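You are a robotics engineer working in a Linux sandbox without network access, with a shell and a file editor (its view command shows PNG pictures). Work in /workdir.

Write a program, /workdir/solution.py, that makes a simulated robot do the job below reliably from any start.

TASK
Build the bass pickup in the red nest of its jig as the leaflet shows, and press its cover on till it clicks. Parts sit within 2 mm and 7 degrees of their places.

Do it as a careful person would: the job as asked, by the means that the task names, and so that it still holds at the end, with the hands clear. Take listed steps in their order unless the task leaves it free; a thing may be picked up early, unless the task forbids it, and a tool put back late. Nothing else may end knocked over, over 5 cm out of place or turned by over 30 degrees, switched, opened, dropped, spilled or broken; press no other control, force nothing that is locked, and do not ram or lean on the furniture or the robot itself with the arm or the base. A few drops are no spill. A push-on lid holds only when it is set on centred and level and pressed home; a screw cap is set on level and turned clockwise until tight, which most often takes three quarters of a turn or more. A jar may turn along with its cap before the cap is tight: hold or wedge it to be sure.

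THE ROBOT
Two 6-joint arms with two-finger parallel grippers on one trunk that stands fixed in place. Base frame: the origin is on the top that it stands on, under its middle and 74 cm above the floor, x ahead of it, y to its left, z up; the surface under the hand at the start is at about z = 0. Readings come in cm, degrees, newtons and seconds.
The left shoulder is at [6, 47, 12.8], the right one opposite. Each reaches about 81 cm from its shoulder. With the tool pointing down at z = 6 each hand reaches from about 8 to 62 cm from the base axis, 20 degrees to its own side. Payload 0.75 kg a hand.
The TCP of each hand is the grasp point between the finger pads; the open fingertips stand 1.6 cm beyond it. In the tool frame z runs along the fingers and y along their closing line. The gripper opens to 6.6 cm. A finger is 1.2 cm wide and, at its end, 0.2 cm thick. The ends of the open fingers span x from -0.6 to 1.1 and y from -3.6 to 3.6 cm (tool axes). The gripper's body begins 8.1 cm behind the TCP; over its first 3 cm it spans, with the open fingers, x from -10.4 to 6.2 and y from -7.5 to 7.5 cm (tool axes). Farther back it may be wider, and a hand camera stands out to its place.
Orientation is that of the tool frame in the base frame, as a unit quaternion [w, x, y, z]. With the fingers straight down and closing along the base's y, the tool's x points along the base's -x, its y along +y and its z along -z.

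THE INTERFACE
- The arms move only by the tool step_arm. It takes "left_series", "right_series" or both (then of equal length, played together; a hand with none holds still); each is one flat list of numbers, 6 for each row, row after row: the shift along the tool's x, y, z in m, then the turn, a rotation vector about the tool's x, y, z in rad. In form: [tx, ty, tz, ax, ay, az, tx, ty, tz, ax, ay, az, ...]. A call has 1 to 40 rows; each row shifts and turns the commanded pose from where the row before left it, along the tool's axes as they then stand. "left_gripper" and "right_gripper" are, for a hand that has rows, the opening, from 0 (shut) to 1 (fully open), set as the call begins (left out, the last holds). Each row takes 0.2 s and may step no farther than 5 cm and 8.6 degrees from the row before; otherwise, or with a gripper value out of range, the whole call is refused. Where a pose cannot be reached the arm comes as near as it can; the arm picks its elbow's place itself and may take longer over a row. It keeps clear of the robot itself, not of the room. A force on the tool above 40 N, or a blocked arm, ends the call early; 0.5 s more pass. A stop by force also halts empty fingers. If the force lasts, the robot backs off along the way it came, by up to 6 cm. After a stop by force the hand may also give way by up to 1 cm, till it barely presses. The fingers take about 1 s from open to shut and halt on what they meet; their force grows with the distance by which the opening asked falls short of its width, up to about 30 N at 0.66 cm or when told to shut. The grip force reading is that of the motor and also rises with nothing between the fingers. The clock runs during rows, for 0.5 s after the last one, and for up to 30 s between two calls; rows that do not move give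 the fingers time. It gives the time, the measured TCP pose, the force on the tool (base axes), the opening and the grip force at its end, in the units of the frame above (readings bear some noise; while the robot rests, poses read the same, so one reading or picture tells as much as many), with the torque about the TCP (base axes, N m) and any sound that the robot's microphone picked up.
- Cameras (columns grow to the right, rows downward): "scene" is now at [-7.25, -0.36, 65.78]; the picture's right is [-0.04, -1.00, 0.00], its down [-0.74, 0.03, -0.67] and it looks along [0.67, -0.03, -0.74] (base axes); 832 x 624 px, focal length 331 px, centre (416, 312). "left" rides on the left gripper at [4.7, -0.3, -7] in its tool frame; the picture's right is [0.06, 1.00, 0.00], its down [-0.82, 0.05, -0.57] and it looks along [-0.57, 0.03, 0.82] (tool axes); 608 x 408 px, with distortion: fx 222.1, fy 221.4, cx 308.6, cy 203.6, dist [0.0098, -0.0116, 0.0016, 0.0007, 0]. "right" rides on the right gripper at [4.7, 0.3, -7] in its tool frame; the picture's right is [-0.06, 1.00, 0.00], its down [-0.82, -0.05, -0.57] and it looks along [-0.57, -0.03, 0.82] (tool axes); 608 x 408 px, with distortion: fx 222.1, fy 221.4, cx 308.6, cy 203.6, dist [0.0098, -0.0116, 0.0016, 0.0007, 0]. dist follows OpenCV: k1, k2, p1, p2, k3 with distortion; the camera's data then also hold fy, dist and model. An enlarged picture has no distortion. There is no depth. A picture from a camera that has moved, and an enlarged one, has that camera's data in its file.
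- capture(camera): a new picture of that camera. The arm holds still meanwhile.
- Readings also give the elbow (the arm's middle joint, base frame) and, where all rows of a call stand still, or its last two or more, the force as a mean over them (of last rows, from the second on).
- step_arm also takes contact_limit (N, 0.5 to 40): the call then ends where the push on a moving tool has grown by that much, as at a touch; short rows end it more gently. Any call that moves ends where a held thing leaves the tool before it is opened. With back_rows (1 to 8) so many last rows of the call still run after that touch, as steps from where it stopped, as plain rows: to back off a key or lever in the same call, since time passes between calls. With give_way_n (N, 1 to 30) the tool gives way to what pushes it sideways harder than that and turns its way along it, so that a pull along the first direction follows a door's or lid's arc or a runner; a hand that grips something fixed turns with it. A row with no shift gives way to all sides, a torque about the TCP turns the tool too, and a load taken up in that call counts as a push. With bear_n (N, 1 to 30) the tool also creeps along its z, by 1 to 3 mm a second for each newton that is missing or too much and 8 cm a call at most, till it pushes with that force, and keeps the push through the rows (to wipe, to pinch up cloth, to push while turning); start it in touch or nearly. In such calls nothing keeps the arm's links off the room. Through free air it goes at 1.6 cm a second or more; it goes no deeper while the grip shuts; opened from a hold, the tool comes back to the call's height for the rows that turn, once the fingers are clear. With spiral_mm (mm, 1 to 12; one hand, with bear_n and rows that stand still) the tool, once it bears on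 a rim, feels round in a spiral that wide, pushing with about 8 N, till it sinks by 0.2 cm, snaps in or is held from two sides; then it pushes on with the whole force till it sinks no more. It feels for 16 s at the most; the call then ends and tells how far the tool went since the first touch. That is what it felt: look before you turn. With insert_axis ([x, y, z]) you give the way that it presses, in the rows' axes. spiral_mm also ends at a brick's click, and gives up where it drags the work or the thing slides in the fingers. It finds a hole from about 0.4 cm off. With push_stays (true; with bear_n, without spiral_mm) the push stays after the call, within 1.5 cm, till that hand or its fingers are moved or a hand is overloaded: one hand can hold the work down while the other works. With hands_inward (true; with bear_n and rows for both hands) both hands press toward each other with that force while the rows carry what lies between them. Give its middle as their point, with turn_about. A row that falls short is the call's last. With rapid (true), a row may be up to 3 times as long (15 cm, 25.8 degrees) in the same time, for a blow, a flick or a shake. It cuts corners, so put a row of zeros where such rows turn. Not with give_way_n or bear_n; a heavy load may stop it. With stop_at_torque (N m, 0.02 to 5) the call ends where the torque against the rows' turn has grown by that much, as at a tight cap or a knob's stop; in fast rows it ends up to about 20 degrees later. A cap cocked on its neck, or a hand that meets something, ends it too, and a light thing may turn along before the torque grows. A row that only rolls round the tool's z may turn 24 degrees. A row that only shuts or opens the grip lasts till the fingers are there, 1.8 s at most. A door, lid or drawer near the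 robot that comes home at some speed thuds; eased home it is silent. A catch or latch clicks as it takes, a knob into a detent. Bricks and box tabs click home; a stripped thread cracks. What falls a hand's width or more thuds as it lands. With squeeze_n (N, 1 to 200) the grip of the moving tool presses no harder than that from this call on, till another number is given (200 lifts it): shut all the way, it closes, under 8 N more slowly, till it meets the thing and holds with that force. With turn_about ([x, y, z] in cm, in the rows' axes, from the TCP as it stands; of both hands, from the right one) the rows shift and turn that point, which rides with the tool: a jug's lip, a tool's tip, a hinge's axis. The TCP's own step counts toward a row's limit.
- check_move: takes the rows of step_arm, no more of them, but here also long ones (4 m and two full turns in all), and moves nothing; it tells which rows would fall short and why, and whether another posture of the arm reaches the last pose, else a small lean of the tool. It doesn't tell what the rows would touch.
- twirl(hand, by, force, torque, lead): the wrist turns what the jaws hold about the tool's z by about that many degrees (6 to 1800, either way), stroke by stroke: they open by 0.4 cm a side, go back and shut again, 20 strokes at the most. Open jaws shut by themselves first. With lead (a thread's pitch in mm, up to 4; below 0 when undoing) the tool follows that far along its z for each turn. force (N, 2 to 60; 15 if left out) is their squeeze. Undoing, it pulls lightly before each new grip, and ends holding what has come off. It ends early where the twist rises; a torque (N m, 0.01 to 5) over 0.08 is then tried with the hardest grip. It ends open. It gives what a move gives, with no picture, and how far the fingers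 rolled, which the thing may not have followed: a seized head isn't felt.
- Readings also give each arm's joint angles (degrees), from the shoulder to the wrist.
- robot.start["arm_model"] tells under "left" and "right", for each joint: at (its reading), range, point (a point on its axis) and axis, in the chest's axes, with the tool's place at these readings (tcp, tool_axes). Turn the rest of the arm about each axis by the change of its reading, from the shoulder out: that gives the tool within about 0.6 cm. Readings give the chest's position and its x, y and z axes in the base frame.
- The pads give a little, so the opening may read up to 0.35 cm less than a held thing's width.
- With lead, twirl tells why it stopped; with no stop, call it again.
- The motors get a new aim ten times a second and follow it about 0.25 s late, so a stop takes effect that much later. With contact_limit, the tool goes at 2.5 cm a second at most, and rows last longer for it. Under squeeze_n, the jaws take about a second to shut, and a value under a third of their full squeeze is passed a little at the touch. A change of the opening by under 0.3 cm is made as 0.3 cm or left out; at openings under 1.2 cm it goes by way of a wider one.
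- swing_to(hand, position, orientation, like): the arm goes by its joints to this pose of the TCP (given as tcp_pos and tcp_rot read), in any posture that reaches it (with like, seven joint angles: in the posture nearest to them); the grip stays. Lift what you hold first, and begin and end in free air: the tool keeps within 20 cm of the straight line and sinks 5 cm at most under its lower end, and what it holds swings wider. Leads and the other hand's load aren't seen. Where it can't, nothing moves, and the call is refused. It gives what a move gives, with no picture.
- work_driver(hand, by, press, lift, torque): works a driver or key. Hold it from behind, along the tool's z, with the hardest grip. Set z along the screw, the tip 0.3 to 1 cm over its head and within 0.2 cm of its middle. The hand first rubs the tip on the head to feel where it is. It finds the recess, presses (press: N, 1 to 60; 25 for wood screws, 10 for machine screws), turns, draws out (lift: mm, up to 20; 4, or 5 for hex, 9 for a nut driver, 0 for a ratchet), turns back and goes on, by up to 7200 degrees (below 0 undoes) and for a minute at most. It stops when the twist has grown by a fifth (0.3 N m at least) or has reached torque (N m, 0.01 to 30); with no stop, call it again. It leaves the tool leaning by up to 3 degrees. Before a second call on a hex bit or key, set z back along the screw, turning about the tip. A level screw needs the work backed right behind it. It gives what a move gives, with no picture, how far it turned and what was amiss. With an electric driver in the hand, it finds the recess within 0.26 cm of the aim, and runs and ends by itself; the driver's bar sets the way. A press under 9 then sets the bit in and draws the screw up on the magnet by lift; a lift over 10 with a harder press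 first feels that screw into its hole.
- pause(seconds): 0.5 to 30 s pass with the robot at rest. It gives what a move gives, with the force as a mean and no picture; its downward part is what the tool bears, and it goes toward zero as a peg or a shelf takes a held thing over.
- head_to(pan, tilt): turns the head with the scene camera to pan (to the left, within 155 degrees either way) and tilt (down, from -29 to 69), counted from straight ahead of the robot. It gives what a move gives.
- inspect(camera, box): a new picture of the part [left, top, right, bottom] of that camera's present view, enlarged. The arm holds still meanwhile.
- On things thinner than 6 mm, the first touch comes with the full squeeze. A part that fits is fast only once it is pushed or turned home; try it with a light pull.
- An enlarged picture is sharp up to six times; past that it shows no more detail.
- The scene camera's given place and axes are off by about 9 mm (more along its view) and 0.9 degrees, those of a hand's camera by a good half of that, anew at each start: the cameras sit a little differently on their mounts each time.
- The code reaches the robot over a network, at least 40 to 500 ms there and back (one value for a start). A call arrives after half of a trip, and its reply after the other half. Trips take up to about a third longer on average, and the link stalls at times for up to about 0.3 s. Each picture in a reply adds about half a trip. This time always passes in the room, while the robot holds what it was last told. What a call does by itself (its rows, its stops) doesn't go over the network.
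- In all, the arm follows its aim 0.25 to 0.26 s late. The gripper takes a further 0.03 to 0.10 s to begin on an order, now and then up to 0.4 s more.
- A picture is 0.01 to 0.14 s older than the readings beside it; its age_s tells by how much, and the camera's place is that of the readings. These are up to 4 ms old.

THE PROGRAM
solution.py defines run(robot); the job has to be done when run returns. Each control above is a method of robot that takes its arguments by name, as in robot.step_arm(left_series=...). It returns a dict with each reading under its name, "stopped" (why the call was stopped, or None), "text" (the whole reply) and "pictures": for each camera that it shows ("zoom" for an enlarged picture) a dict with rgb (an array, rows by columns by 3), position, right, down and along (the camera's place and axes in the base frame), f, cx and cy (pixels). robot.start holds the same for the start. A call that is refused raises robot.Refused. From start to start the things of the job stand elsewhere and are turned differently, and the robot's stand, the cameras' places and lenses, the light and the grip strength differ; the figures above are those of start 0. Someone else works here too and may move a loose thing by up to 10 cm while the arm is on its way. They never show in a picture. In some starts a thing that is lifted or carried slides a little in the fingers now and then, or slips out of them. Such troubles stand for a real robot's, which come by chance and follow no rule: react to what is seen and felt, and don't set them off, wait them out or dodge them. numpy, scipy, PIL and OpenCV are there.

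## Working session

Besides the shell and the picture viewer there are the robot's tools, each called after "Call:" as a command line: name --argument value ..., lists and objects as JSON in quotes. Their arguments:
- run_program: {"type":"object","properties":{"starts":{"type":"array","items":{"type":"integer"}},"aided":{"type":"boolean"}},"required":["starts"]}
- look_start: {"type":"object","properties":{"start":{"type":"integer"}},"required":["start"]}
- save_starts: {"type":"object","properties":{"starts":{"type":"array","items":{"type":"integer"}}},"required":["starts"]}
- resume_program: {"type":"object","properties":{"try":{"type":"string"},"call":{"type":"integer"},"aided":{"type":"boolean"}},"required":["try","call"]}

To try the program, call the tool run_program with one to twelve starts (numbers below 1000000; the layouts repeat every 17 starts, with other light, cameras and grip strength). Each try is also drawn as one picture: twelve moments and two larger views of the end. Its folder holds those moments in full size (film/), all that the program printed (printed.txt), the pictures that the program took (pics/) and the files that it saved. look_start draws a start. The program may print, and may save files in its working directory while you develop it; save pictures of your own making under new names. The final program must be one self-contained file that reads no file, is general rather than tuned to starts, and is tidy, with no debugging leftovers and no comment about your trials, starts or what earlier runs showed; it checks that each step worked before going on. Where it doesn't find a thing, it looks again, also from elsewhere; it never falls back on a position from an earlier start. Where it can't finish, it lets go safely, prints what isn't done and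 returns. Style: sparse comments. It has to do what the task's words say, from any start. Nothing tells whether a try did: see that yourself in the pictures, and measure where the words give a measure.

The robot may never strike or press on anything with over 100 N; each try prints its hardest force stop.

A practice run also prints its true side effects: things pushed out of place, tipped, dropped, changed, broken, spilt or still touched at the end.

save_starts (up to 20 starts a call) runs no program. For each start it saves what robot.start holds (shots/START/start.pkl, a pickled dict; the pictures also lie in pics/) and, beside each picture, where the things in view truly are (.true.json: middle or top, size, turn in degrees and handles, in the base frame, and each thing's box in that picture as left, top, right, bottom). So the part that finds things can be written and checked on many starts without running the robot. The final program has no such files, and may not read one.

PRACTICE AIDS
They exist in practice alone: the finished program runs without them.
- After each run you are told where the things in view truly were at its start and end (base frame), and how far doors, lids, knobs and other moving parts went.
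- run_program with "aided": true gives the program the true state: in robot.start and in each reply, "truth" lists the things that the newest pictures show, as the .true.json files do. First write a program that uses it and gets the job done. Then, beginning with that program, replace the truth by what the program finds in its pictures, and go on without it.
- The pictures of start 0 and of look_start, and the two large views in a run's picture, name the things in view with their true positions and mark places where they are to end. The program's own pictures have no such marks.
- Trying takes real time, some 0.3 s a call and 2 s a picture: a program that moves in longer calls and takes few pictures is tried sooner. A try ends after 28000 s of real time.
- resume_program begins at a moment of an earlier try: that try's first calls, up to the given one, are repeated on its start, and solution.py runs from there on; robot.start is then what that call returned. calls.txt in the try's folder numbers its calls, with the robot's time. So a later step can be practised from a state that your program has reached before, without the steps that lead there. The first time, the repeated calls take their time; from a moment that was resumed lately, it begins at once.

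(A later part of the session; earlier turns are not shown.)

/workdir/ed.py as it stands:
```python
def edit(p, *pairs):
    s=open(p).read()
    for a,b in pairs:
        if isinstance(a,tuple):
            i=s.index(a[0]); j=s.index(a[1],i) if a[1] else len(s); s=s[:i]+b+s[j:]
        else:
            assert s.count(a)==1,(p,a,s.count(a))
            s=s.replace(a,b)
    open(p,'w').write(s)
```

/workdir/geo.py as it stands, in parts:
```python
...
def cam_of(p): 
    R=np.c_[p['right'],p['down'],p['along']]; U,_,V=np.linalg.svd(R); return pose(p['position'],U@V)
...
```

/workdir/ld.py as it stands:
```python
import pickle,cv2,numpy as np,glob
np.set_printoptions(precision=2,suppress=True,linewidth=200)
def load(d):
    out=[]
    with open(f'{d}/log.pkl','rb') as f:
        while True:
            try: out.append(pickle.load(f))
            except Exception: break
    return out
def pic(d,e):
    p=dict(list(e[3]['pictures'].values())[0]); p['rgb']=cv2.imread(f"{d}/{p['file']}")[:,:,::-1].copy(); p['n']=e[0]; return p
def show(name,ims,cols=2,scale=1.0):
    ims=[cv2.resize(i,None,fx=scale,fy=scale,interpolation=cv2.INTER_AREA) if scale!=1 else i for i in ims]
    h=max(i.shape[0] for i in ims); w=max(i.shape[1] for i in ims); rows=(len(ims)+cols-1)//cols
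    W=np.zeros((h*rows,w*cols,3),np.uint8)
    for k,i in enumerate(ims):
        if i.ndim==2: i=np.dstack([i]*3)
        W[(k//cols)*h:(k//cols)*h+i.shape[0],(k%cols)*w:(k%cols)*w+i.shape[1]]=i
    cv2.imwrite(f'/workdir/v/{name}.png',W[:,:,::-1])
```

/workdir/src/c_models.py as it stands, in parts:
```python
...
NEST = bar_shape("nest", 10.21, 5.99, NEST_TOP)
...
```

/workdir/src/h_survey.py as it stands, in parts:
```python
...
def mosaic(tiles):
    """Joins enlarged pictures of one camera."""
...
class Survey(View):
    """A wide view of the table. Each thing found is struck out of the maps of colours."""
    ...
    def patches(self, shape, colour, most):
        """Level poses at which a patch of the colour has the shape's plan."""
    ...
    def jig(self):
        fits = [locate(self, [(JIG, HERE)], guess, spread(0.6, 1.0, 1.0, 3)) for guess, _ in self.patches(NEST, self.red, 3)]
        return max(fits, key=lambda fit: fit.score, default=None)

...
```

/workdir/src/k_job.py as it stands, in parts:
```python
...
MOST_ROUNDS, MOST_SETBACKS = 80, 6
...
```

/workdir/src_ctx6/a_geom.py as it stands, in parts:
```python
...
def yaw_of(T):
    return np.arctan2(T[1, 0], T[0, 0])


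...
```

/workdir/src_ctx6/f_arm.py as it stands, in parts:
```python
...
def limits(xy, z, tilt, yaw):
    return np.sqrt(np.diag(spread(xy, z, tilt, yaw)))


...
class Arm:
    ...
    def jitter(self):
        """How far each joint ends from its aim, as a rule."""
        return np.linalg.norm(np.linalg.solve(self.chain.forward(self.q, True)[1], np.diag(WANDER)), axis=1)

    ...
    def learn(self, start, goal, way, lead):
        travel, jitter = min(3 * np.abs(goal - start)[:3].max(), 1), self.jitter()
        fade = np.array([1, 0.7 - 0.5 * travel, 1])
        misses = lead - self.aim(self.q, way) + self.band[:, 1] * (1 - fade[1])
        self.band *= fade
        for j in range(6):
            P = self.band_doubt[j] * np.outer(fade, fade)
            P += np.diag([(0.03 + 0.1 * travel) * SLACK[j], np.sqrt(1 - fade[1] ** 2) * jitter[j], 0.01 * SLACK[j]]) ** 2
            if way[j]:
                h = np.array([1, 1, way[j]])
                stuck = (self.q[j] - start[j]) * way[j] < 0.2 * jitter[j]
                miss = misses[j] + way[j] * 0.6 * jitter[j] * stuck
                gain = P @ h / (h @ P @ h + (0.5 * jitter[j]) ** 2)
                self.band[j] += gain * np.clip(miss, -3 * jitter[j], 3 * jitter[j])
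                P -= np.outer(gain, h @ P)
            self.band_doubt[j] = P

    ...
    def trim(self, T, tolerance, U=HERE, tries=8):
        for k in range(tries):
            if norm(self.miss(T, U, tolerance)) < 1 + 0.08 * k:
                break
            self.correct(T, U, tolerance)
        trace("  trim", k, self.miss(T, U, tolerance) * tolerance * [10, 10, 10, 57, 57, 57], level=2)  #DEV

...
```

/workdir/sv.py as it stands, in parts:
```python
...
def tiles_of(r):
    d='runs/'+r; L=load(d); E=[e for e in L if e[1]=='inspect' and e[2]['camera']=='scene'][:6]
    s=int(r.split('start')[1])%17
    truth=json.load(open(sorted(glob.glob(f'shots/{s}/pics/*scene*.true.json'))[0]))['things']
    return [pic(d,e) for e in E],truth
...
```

```bash
cd /workdir; cat src/k_job.py
```

```text
# ---------------------------------------------------------------- the job

EASY, DETOUR = 4.0, 2.5
MOST_ROUNDS, MOST_SETBACKS = 80, 6
SLIDE, BUMP = np.array([[0.1, 0.03, 0.3, 0.6, 7.0, 0.6], [0.02, 0, 0.07, 0.1, 1.0, 0.1]]) * [1, 1, 1, DEG, DEG, DEG]
PRESSES = ((18, 0), (24, 0), (29, 0), (27, 2.5), (27, -2.5), (33, 0))


class Job(Bench):
    """Picks the parts up and puts them in their seats."""

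    def __init__(self, robot):
        super().__init__(robot)
        self.carried, self.at_jig = None, False

    def loose(self):
        return [thing for thing in self.things if thing.shape not in (RACK, REST)]

    def free_ends(self, shape, room):
        """Poses on free spots of the table from which the jig is easy to reach, with their costs."""
        rim = np.vstack([circle(r).samples(0.8)[0] for r in (0.3, shape.size[0] / 4, shape.size[0] / 2 + 0.5)])
        shoulder, spots = self.nearest_arm(self.jig.T).chain.shoulder, []
        for x, y in itertools.product(np.arange(15, 44, 1.5), np.arange(-27, 31, 1.5)):
            P = np.c_[rim + [x, y], np.full(len(rim), 0.1)]
            if (free := room.distance(P)) > 0.4 and not self.survey.crowded(P).any():
                spots.append((3 * np.exp(-free / 1.2) + max(0, norm(shoulder[:2] - [x, y]) - 51) / 2, x, y))
        chosen = []
        for cost, x, y in sorted(spots):
            if all(np.hypot(x - a, y - b) > 5 for _, a, b in chosen):
                chosen.append((cost, x, y))
        ends = [(cost, flat(x, y, 0, yaw)) for cost, x, y in chosen[:12] for yaw in np.arange(12) * np.pi / 6]
        if shape is POLE:
            return ends + [(cost + 8, T @ inv(flank_of(POLE))) for cost, T in ends]
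        return ends + [(cost + 1, on_edge(shape, T)) for cost, T in ends if shape in (MAGNET, COIL)]

    def seat_move(self, parts, seat):
        ends = [(0, T) for T in likenesses(seat.shape, self.jig.T @ seat.place())]
        return best_move(self.arms, {part: self.room(part) for part in parts}, ends, seat)

    def relay(self, parts, bound=30.0):
        """The cheapest move of one of some parts to a free spot."""
        best = None
        for part in parts:
            room = self.room(part)
            move = best_move(self.arms, {part: room}, self.free_ends(part.shape, room), None, best.cost if best else bound)
            best = move or best
        return best

    def next_move(self):
        """The move that fills the next seat, or one that clears the way for it."""
        seat = self.vacant()[0]
        parts = [part for part in self.loose() if part.shape is seat.shape]
        if not parts:
            raise Trouble(f"no {seat.shape.name} is to be seen")
        on_jig = [part for part in self.loose() if JIG.solids[0][0].distance(carry(inv(self.jig.T), part.T[:3, 3])[:2]) < 0]
        in_way = [part for part in on_jig if part not in parts]
        if in_way:
            move = self.relay(in_way) or self.relay([part for part in self.loose() if touching(part, in_way)])
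        else:
            parts = on_jig or parts
            move = self.seat_move(parts, seat)
            if move is None or move.cost > EASY:
                near = [part for part in self.loose() if touching(part, parts) and not (move and part.relayed)]
                move = self.relay(near, move.cost - DETOUR if move else 30) or move
        if move is None:
            raise Trouble(f"there is no way to get the {seat.shape.name} to its place")
        return move

    def take(self, move):
        """Picks a part up. Tells False if a closer look calls for a new plan."""
        arm, part, G = move.arm, move.part, move.turn @ move.G
        self.failures.append(part.T @ G)
        self.travel(arm, at_height(part.T @ G, part.T[2, 3] + 5.5), opening=move.opening)
        if (T := self.find(arm, part)) is None:
            self.failures.pop()
            return False
        near = [(part.shape, T)] + neighbours(self.placed(part), T @ G, 1.5)
        top = max(corners(shape, U)[:, 2].max() for shape, U in near)
        rise = top + 0.5 - carry(T @ G, finger_points(move.opening))[:, 2].min()
        way = way_out(T @ G)
        arm.go(lifted(T @ G, rise, way))
        if (T := self.sight(arm, part)) is None:
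            raise Trouble(f"the {part.shape.name} is not where it was")
        arm.trim(lifted(T @ G, rise, way), limits(0.09, 0.3, 1.0, 1.0), tries=5)
        arm.sink(T @ G, stride=0.7, way=way)
        arm.trim(T @ G, limits(0.11, 0.07, 1.6, 1.2), tries=5)
        trace(" at grasp", gap(arm.hand(), T @ G) * [10, 10, 10, 57, 57, 57])  #DEV
        if abs(gap(arm.hand(), T @ G)[2]) > 0.17:
            raise Trouble(f"the fingers do not get down beside the {part.shape.name}")
        self.carried = move
        self.things.remove(part)
        # Closing centres and squares the part; along the fingers it stays as it lay.
        move.held = move.taken = nudge(move.held, gap(inv(arm.hand()) @ T @ move.turn, move.held) * [1, 0, 1, 0, 1, 0])
        before = arm.hand()
        arm.grip(0, SQUEEZES.get(part.shape, 15))
        move.play = np.hypot(move.play, gap(inv(before) @ arm.hand(), HERE) * [0.7, 0, 0.7, 0, 0.7, 0])
        trace(" gripped", arm.width, arm.reply[arm.side + "_grasp_force"], gap(arm.hand(), T @ G) * [10, 10, 10, 57, 57, 57])  #DEV
        if not move.width - 0.35 < arm.width < move.width + (0.6 if part.shape is BASE else 0.25):
            self.phantoms.append((part.shape, middle_of(part.shape, T)))
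            self.let_go(move)
            raise Trouble(f"the {part.shape.name} is not in the fingers")
        arm.go(lifted(arm.hand(), 1.0))
        self.failures.pop()
        return True

    def in_hand(self, move, view):
        """Measures how the part sits in the fingers, where it may have slid. Tells whether it shows."""
        H = move.arm.hand()
        about_pads = lever((H @ move.taken)[:3, 3] - carry(H, 0.4 * UP)) @ both(H)
        doubts = [about_pads @ np.diag(play ** 2) @ about_pads.T for play in (move.play, np.hypot(move.play, SLIDE))]
        doubts[1] = doubts[1] + spread(0, 0.35, 0, 0)
        firm, slid = (locate(view, [(move.shape, HERE)], H @ move.taken, doubt) for doubt in doubts)
        rise = (carry(slid.T @ move.G, 0.4 * UP) - carry(firm.T @ move.G, 0.4 * UP))[2]
        has_slid = slid.score > firm.score + 0.12 and slid.count > 0.8 * firm.count and rise < 0.15
        fit, hold = (slid if has_slid else firm), np.linalg.inv(doubts[int(has_slid)])
        # One picture tells little of how far away the part is.
        depth = np.r_[middle_of(move.shape, fit.T) - view.camera[:3, 3], 0, 0, 0] * 0.025 / move.shape.size[1]
        pitch = np.r_[0, 0, 0, H[:3, 1]] * 1.5 * DEG
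        info, pull = fit.softened(np.outer(depth, depth) + np.outer(pitch, pitch))
        T = nudge(fit.T, np.linalg.solve(info + hold, pull + hold @ gap(H @ move.taken, fit.T)))
        trace("  in hand", firm.score, firm.count, gap(inv(H) @ T, move.taken) * [10, 10, 10, 57, 57, 57], "|", slid.score, slid.count, (gap(inv(H) @ slid.T, move.taken) * [10, 10, 10, 57, 57, 57])[[0, 2, 4]], "SLID" * int(has_slid), true_near(middle_of(move.shape, T)))  #DEV
        note("fit", shape=move.shape.name, T=fit.T, prior=H @ move.taken, doubt=doubts[0], camera=view.camera, others=[], score=fit.score)  #DEV
        if fit.score < 0.4 or not move.arm.holds():
            return False
        move.held = inv(H) @ T
        if has_slid:
            move.taken, move.play = move.held, np.hypot(move.play, 2 * BUMP)
        return True

    def let_go(self, move):
        move.arm.grip(loose_by(max(move.width, move.arm.width)))
        self.carried = None
        H = move.arm.hand()
        move.arm.go(lifted(H, 0.6, way_out(H)), lifted(H, 3.5, way_out(H)), pace=1.0)

    def set_down(self, move):
        arm, shape = move.arm, move.shape
        self.travel(arm, lifted(move.end, 2.5) @ inv(move.held), corners(shape, move.held))
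        self.in_hand(move, arm.look(corners(shape, arm.hand() @ move.held)))
        arm.go(lifted(move.end, 0.7) @ inv(move.held))
        left = arm.sink(lifted(move.end, -0.4), move.held)
        trace(" set down", left - 0.4)  #DEV
        if left > 0.85 and len(self.failures) < 20:
            self.failures += [arm.hand()] * 4
            raise Trouble("something lies on the free spot")
        T = arm.hand() @ move.held
        self.let_go(move)
        T = T if shape is POLE else flat(*T[:2, 3], 0, yaw_of(T))
        self.things.append(resting(shape, T, [], 1.0, near=0.3))
        self.things[-1].relayed = True

    def unload(self):
        """Sets down on the table what a hand still holds."""
        if (move := self.carried) is not None:
            move.arm.go(lifted(move.arm.hand(), 1.0))
            if move.arm.holds():
                room = self.room()
                _, end, _ = cheapest(move.arm, self.free_ends(move.shape, room), move.G, 40,
                                     lambda H: room.cost(H, loose_by(move.width)), np.inf)
                move.end = move.part.T @ move.turn if end is None else end
                self.set_down(move)
            else:
                self.carried, self.lost_at = None, move.arm.hand()

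    def line_up(self, move):
        """Looks at a held part over its seat, and gives the pose to which it has to go."""
        arm, seat = move.arm, move.seat
        view = arm.look(np.vstack([corners(BASE, self.jig.T @ flat(0, 0, NEST_FLOOR)), corners(seat.shape, arm.hand() @ move.held)]))
        if not self.in_hand(move, view):
            raise Trouble(f"the {seat.shape.name} does not sit in the fingers")
        return self.follow(arm, view, seat, [(seat.shape, arm.hand() @ move.held)]) @ seat.place()

    def insert(self, move):
        """Lowers a part lightly into its seat, and tries again where it meets the rim."""
        arm, seat, shape = move.arm, move.seat, move.shape
        turn = yaw_of(inv(self.jig.T @ seat.place()) @ move.end)
        turn = flat(0, 0, 0, turn if shape is POLE else np.pi * round(turn / np.pi))
        tolerance = limits(0.06, 0.15, 1.2, 10) if shape is POLE else limits(0.045, 0.15, 0.6, 0.3)
        self.travel(arm, lifted(self.jig.T @ seat.place() @ turn, seat.entry + 1.2) @ inv(move.held), corners(shape, move.held))
        T = self.line_up(move) @ turn
        self.failures.append(move.end @ move.G)
        for _ in range(9):
            arm.go(lifted(T, seat.entry + 0.28) @ inv(move.held))
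            T = self.line_up(move) @ turn
            cost, drop = self.room().cost(lifted(T, 0.08) @ inv(move.held), loose_by(move.width), seat.drops)
            if cost + arm.strain(T @ inv(move.held), 0) == np.inf:
                raise Trouble(f"the {shape.name} has slid too far in the fingers")
            drop = drop and min(drop + 0.08, seat.drops[-1])
            arm.trim(lifted(T, seat.entry + 0.2), tolerance, move.held, 5)
            left = arm.sink(lifted(T, drop), move.held)
            trace(" sunk", shape.name, left, drop, gap(arm.hand() @ move.held, T) * [10, 10, 10, 57, 57, 57])  #DEV
            if left + drop < seat.entry - 0.14 and left < (0.65 if shape is COVER else 0.2):
                self.failures.pop()
                return self.let_go(move)
            move.play = np.hypot(move.play, BUMP)
        raise Trouble(f"the {shape.name} does not go in")

    def press(self, T, shape, force, along=0.0):
        """Presses with the shut fingers on a part at T."""
        top = T @ pose((along, 0, shape.size[2]))
        arm = self.nearest_arm(top)
        H = square_to(arm, top, 0)
        self.travel(arm, lifted(H, 2.5), opening=0)
        arm.go(lifted(H, 1.2))
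        arm.trim(lifted(H, 1.2), limits(0.1, 0.3, 2, 3))
        left = arm.sink(lifted(H, -0.2)) - 0.2
        trace(" touch at", left)  #DEV
        if left < 0.5:
            arm.push(force)
        arm.go(lifted(arm.hand(), 0.8), lifted(H, 2.5))
        if not -0.15 < left < 0.5:
            raise Trouble(f"the {shape.name} is not at the height where it should be pressed")

    def press_cover(self, seat):
        for force, along in PRESSES:
            if not any(arm.heard_click for arm in self.arms):
                self.press(self.jig.T @ seat.place(), COVER, force, along)
        if not any(arm.heard_click for arm in self.arms):
            raise Trouble("the cover does not click")
        self.record(seat, seat.place())

    def see_home(self, arm, seat):
        """Looks from the side at a part that was let go of, and gives it a light push if it has stuck on its way."""
        for pushed in (False, True):
            view = self.side_view(arm)
            fit = self.check(view, self.follow(arm, view, seat, [(seat.shape, self.jig.T @ seat.place())]), seat)
            if seat.found is not None:
                return
            off = gap(fit.T, self.jig.T @ seat.place())
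            if pushed or fit.score < 0.6 or not 0.1 < off[2] < seat.entry - 0.2 or norm(off[:2]) > 0.12:
                raise Trouble(f"the {seat.shape.name} is not in its place")
            self.press(fit.T, seat.shape, 8)

    def make(self, move):
        if move.seat is None:
            return self.set_down(move)
        self.at_jig = True
        for arm in self.arms:
            arm.heard_click = False
        self.insert(move)
        if move.shape is COVER:
            self.press_cover(move.seat)
        else:
            self.see_home(move.arm, move.seat)
        self.at_jig = False

    def recover(self):
        """Sets down what a hand still holds, and finds out afresh where everything is."""
        self.unload()
        astray = self.review() if self.at_jig else []
        self.at_jig = False
        self.take_stock(astray)

    def build(self):
        """Works move by move till the job is done, or till setbacks follow each other for too long."""
        setbacks, stale, trouble = 0, True, None
        for _ in range(MOST_ROUNDS):
            if not self.vacant() or setbacks >= MOST_SETBACKS:
                break
            before = len(self.vacant())
            try:
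                if stale:
                    self.recover()
                    stale = False
                move = self.next_move()
                trace("MOVE" if move.seat else "RELAY", move.shape.name, move.arm.side, move.cost, move.part.T[:3, 3].round(1), move.end[:2, 3].round(1), "G", (gap(move.G, HERE) * [1, 1, 1, 57, 57, 57])[[0, 2, 4, 5]].round(1), move.opening)  #DEV
                if self.take(move):
                    self.make(move)
                else:
                    setbacks += 0.5
            except (Trouble, self.robot.Refused) as error:
                trace("TROUBLE", error, level=0)  #DEV
                setbacks, stale, trouble = setbacks + 1, True, error
            if len(self.vacant()) < before:
                setbacks = 0
        return trouble

    def withdraw(self):
        for action in (self.unload, *(functools.partial(self.park, arm) for arm in self.arms)):
            try:
                action()
            except (Trouble, self.robot.Refused) as trouble:
                print("While withdrawing:", trouble)


def touching(part, others):
    """Whether a part is one of some others, or within a finger's room of one."""
    P = carry(part.T, part.shape.P[::4])
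    return any(other.shape.distance(carry(inv(other.T), P)).min() < 1.5 for other in others)


def run(robot):
    job = Job(robot)
    trouble = job.build()
    job.withdraw()
    if job.vacant():
        print("Not done:", ", ".join(seat.shape.name for seat in job.vacant()), "- at last,", trouble)
    else:
        print("The pickup is built, and its cover has clicked home.")
```

```bash
cd /workdir; cp -r src src_ctx7; python3 - <<'E'
from ed import edit
edit('src/k_job.py',("arm.trim(T @ G, limits(0.11, 0.07, 1.6, 1.2), tries=5)","arm.trim(T @ G, limits(0.11, 0.07, 1.6, 1.2), tries=10)"),("MOST_ROUNDS, MOST_SETBACKS = 80, 6","MOST_ROUNDS, MOST_SETBACKS = 80, 8"))
edit('src/f_arm.py',("(0.5 * jitter[j]) ** 2","(0.8 * jitter[j]) ** 2"))
E
python3 build.py; cat pl.py; cat st.py | head -50; ls runs | tail -30
```

```text
2157 lines
# offline planner test on surveyed layouts
import sys,time,pickle
from sv import *
import geo
geo.trace=lambda *a,level=1: print('   ',*[np.round(x,2) if isinstance(x,(float,np.ndarray)) else x for x in a]) if level<1 else None
geo.note=lambda *a,**k:None
geo.true_near=lambda p:''
class R: pass
def job_of(r):
    s=int(r.split('start')[1])%17
    rb=R(); rb.start=pickle.load(open(f'shots/{s}/start.pkl','rb')); job=Job(rb); job.rig=Rig([job.head,*job.arms])
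    T,truth=tiles_of(r); job.given=cam_of(T[0]); job.survey=Survey(mosaic(T),job.given); job.find_jig(); job.find_parts()
    A,B=[],[]
    for t in job.loose():
        m=middle_of(t.shape,t.T); c=min([x['centre'] for x in truth if t.shape.name.split()[-1] in x['name']],key=lambda c:norm(c-m),default=None)
        if c is not None and norm(c-m)<3.5: A.append(m[0]+1j*m[1]); B.append(c[0]+1j*c[1])
    A,B=np.array(A),np.array(B); k=np.vdot(A-A.mean(),B-B.mean()); k/=abs(k); o=B.mean()-k*A.mean(); M=flat(o.real,o.imag,0,np.angle(k))
    for t in job.things+[job.jig]: t.T=M@t.T
    job.survey.camera=M@job.survey.camera; job.truth=truth
    return job
def tell(mv):
    g=(gap(mv.G,HERE)*[1,1,1,57,57,57]); H=mv.part.T@mv.turn@mv.G; E=mv.end@mv.G
    return (f"{'' if mv.seat else 'RELAY '}{mv.shape.name[:3]} {mv.arm.side[0]} {mv.cost:.1f}"+(f" L{np.degrees(lean_of(H)):.0f}/{np.degrees(lean_of(E)):.0f}" if lean_of(H)+lean_of(E)>.05 else '')
        +(f" w{mv.width}/{mv.opening:.1f} {mv.part.T[:2,3].round(0)}>{mv.end[:2,3].round(0)}" if not mv.seat else ''))
def play(job,most=30):
    out=[]
    for k in range(most):
        if not job.vacant(): break
        t0=time.time(); seat=job.vacant()[0]
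        try: mv=job.next_move()
        except Trouble as e: out.append(f'!!{e}'); seat.found=seat.place(); continue
        out.append(tell(mv)+(f' ({time.time()-t0:.0f}s)' if time.time()-t0>5 else ''))
        job.things.remove(mv.part)
        if mv.seat: seat.found=seat.place()
        else: job.things.append(Thing(mv.shape,mv.end if mv.shape is POLE else flat(*mv.end[:2,3],0,yaw_of(mv.end)),None,True))
    return ' | '.join(out)
if __name__=='__main__':
  for r in [RUNS[int(k)] if k.isdigit() else k for k in sys.argv[1:]] or RUNS:
    job=job_of(r); print(r,job.jig.T[:3,3],len(job.things))
    for shape in job.lost(): print('  lost',shape.name,[(f.T[:3,3].round(1),round(f.score,2),job.is_possible(shape,f.T)) for f in job.survey.suspects(shape,job.placed(),lambda s:not job.survey.in_leaflet(s[None]).any())][:6])
    print(play(job))
import sys,re,glob
for d in sys.argv[1:]:
  for f in sorted(glob.glob(f'runs/{d}*/trace.txt')):
    out=[]; txt=re.sub(r'\n +(?=[-\d.]+[ \]])(?!\d+ +[A-Za-z])',' ',open(f).read())
    for l in txt.splitlines():
        m=re.match(r' *(\d+) (MOVE|RELAY) (\w+).*? (left|right) .*G \[(.*?)\]',l)
        if m:
            g=[float(x) for x in m.group(5).split()]; out.append([('>' if m.group(2)=='RELAY' else '')+m.group(3)[:3]+m.group(4)[0].upper()+(f'{g[2]:+.0f}' if abs(g[2])>1 else ''),0,''])
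        elif ' sunk ' in l and out: out[-1][1]+=1
        elif 'SLID' in l and out: out[-1][2]+='s'
        elif 'CHECK' in l and 'False' in l: out[-1][2]+=f'?{l.split()[0]}'
        elif ' pushed ' in l: out[-1][2]+='p'
        elif 'TROUBLE' in l and out: out[-1][2]+=f"![{l.split()[0]} {l.split('TROUBLE')[1].strip()[-28:]}]"
    print(f.split('/')[1],' '.join(a+(f'x{n}' if n>1 else '')+c for a,n,c in out))
011_start0
012_start0
013_start0
014_start0
014_start17
015_start0
015_start10
015_start2
015_start4
016_start0
016_start10
016_start2
016_start4
017_start1
017_start10
017_start16
017_start5
018_start1
018_start5
018_start8
018_start9
019_start8
020_start1
020_start11
020_start12
020_start3
020_start5
020_start6
020_start7
020_start8
```

```bash
cd /workdir; cat sv.py | head -40; cat geo.py | head -20; time python3 pl.py 020_start11 2>&1 | tail -8
```

```text
import geo,sys,time,json
from geo import *
RUNS=['004_start17','018_start1','004_start2','007_start4','018_start5','018_start8','018_start9','007_start10','004_start16']
def tiles_of(r):
    d='runs/'+r; L=load(d); E=[e for e in L if e[1]=='inspect' and e[2]['camera']=='scene'][:6]
    s=int(r.split('start')[1])%17
    truth=json.load(open(sorted(glob.glob(f'shots/{s}/pics/*scene*.true.json'))[0]))['things']
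    return [pic(d,e) for e in E],truth
if __name__=='__main__':
    if len(sys.argv)>1: geo.LOG=lambda *a:print('   ',*[np.round(x,2) if not isinstance(x,str) else x for x in a])
    for r in [RUNS[int(k)] for k in sys.argv[1:]] or RUNS:
        T,truth=tiles_of(r); t0=time.time(); S=Survey(mosaic(T),cam_of(T[0])); j=S.jig()
        S.camera=flat(*j.T[:2,3],0,yaw_of(j.T))@inv(j.T)@S.camera; J=flat(*j.T[:2,3],0,yaw_of(j.T))
        S.strike(JIG,J); S.strike_big(); placed=[(JIG,J)]; out=[]
        for shape,n in ((RACK,1),(BASE,1),(COVER,1),(COIL,2),(REST,1),(MAGNET,1),(SPACER,2)):
            for f in S.parts(shape,n,placed,0.5): placed.append((shape,f.T)); out.append((shape,f))
        t1=time.time()
        for f in S.poles(10,placed,0.5): placed.append((POLE,f.T)); out.append((POLE,f))
        o=[]
        for s,f in out:
            c=[t for t in truth if s.name.split()[-1] in t['name']]
            e=min([norm(middle_of(s,f.T)[:2]-t['centre'][:2]) for t in c],default=0)
            o.append(f"{s.name[:3]} {f.score:.2f}"+(f" T{np.degrees(lean_of(f.T)):.0f}" if lean_of(f.T)>.04 else '')+(f" z{f.T[2,3]:.1f}" if f.T[2,3]>.6 else '')+(f" BAD{middle_of(s,f.T).round(0)}" if e>3 else ''))
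        print(r,f'{t1-t0:.0f}+{time.time()-t1:.0f}s jig {j.score:.2f} n={len(out)}',' | '.join(o))
        im=S.rgb.copy(); im[S.paper]=im[S.paper]*0.7; im[S.marked,2]=255
        for s,U in placed: draw(S,[(s,HERE)],U,im=im,r=10)
        cv2.imwrite(f'v/sv_{r}.png',im[:,:,::-1])
import glob as _g
exec(''.join(open(f).read() for f in sorted(_g.glob('/workdir/src/[a-z]_*.py'))))
from ld import *
def cam_of(p): 
    R=np.c_[p['right'],p['down'],p['along']]; U,_,V=np.linalg.svd(R); return pose(p['position'],U@V)
def draw(view,pieces,T,others=(),up=1.0,im=None,col=(0,255,0),r=12):
    if im is None: im=cv2.resize(view.rgb,None,fx=up,fy=up,interpolation=cv2.INTER_CUBIC)
    P,_,_=in_sight(view,pieces,T,others)
    for u in (view.project(carry(T,P))+0.5)*up-0.5:
        cv2.circle(im,(int(round(u[0]*16)),int(round(u[1]*16))),r,col,-1,cv2.LINE_AA,4)
    return im
020_start11 [33.9  3.  -0. ] 17
RELAY pol r 0.0 w0.95/1.9 [34. -3.]>[15. -3.] | RELAY pol l 0.0 w0.95/1.9 [30.  6.]>[44. 26.] | bas l 0.0 | mag l 0.0 | spa l 0.3 | spa r 2.0 L8/8 | coi l 0.0 | coi l 1.4 | pol l 1.7 L8/8 | pol l 1.4 | pol l 1.3 | pol l 1.4 | pol r 1.5 | pol r 1.7 L7/8 | pol r 2.0 L17/16 | pol r 2.1 L16/16 | cov r 1.2 L8/8
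real	0m13.305s
user	0m13.282s
sys	0m0.490s
```

```bash
cd /workdir; cat > jt.py <<'E'
from sv import *
import os
for r in sorted(os.listdir('runs')):
    if int(r[:3])<15: continue
    try: T,truth=tiles_of(r)
    except Exception as e: print(r,'err',e); continue
    t0=time.time(); S=Survey(mosaic(T),cam_of(T[0])); j=S.jig()
    p=S.patches(NEST,S.red,3)
    print(r,f'{time.time()-t0:.1f}s',j.T[:3,3].round(1),round(np.degrees(yaw_of(j.T)),1),round(j.score,2),[round(float(s),2) for _,s in p])
E
python3 jt.py
```

```text
015_start0 1.0s [34.9 13.7 -0.5] 90.3 0.86 [0.95, 0.43, 0.41]
015_start10 0.8s [34.2 -1.6  1. ] 89.2 0.88 [0.93, 0.43, 0.41]
015_start2 0.9s [33.6  1.8  0.6] 89.8 0.88 [0.94, 0.42, 0.4]
015_start4 0.8s [35.  14.2 -1.1] 89.7 0.85 [0.95, 0.43, 0.4]
016_start0 0.8s [34.9 13.7 -0.5] 90.3 0.88 [0.95, 0.43, 0.4]
016_start10 0.9s [34.2 -1.6  1. ] 89.2 0.88 [0.93, 0.43, 0.41]
016_start2 0.8s [33.6  1.8  0.6] 89.8 0.89 [0.92, 0.42, 0.4]
016_start4 0.8s [35.  14.2 -1.1] 89.7 0.85 [0.95, 0.43, 0.4]
017_start1 0.8s [34.7 -2.5  1. ] 89.9 0.86 [0.9, 0.42, 0.4]
017_start10 0.8s [34.2 -1.6  1. ] 89.2 0.88 [0.93, 0.43, 0.41]
017_start16 0.9s [32.5 13.  -0.1] 88.8 0.83 [0.94, 0.43, 0.4]
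017_start5 0.8s [34.1  2.3  1. ] 89.3 0.9 [0.94, 0.43, 0.39]
018_start1 0.7s [34.7 -2.5  1. ] 89.9 0.86 [0.9, 0.42, 0.4]
018_start5 0.9s [34.1  2.3  1. ] 89.4 0.9 [0.94, 0.43, 0.39]
018_start8 0.8s [35.6 14.1 -2. ] 90.1 0.87 [0.92, 0.43, 0.38]
018_start9 0.9s [35.2 -3.4 -1.9] 89.9 0.88 [0.92, 0.44, 0.39]
numpy/_core/fromnumeric.py:3860: RuntimeWarning: Mean of empty slice.
  return _methods._mean(a, axis=axis, dtype=dtype,
numpy/_core/_methods.py:144: RuntimeWarning: invalid value encountered in scalar divide
  ret = ret.dtype.type(ret / rcount)
Traceback (most recent call last):
  File "/workdir/jt.py", line 7, in <module>
    t0=time.time(); S=Survey(mosaic(T),cam_of(T[0])); j=S.jig()
                             ~~~~~~^^^
  File "<string>", line 1004, in mosaic
ValueError: zero-size array to reduction operation minimum which has no identity
```

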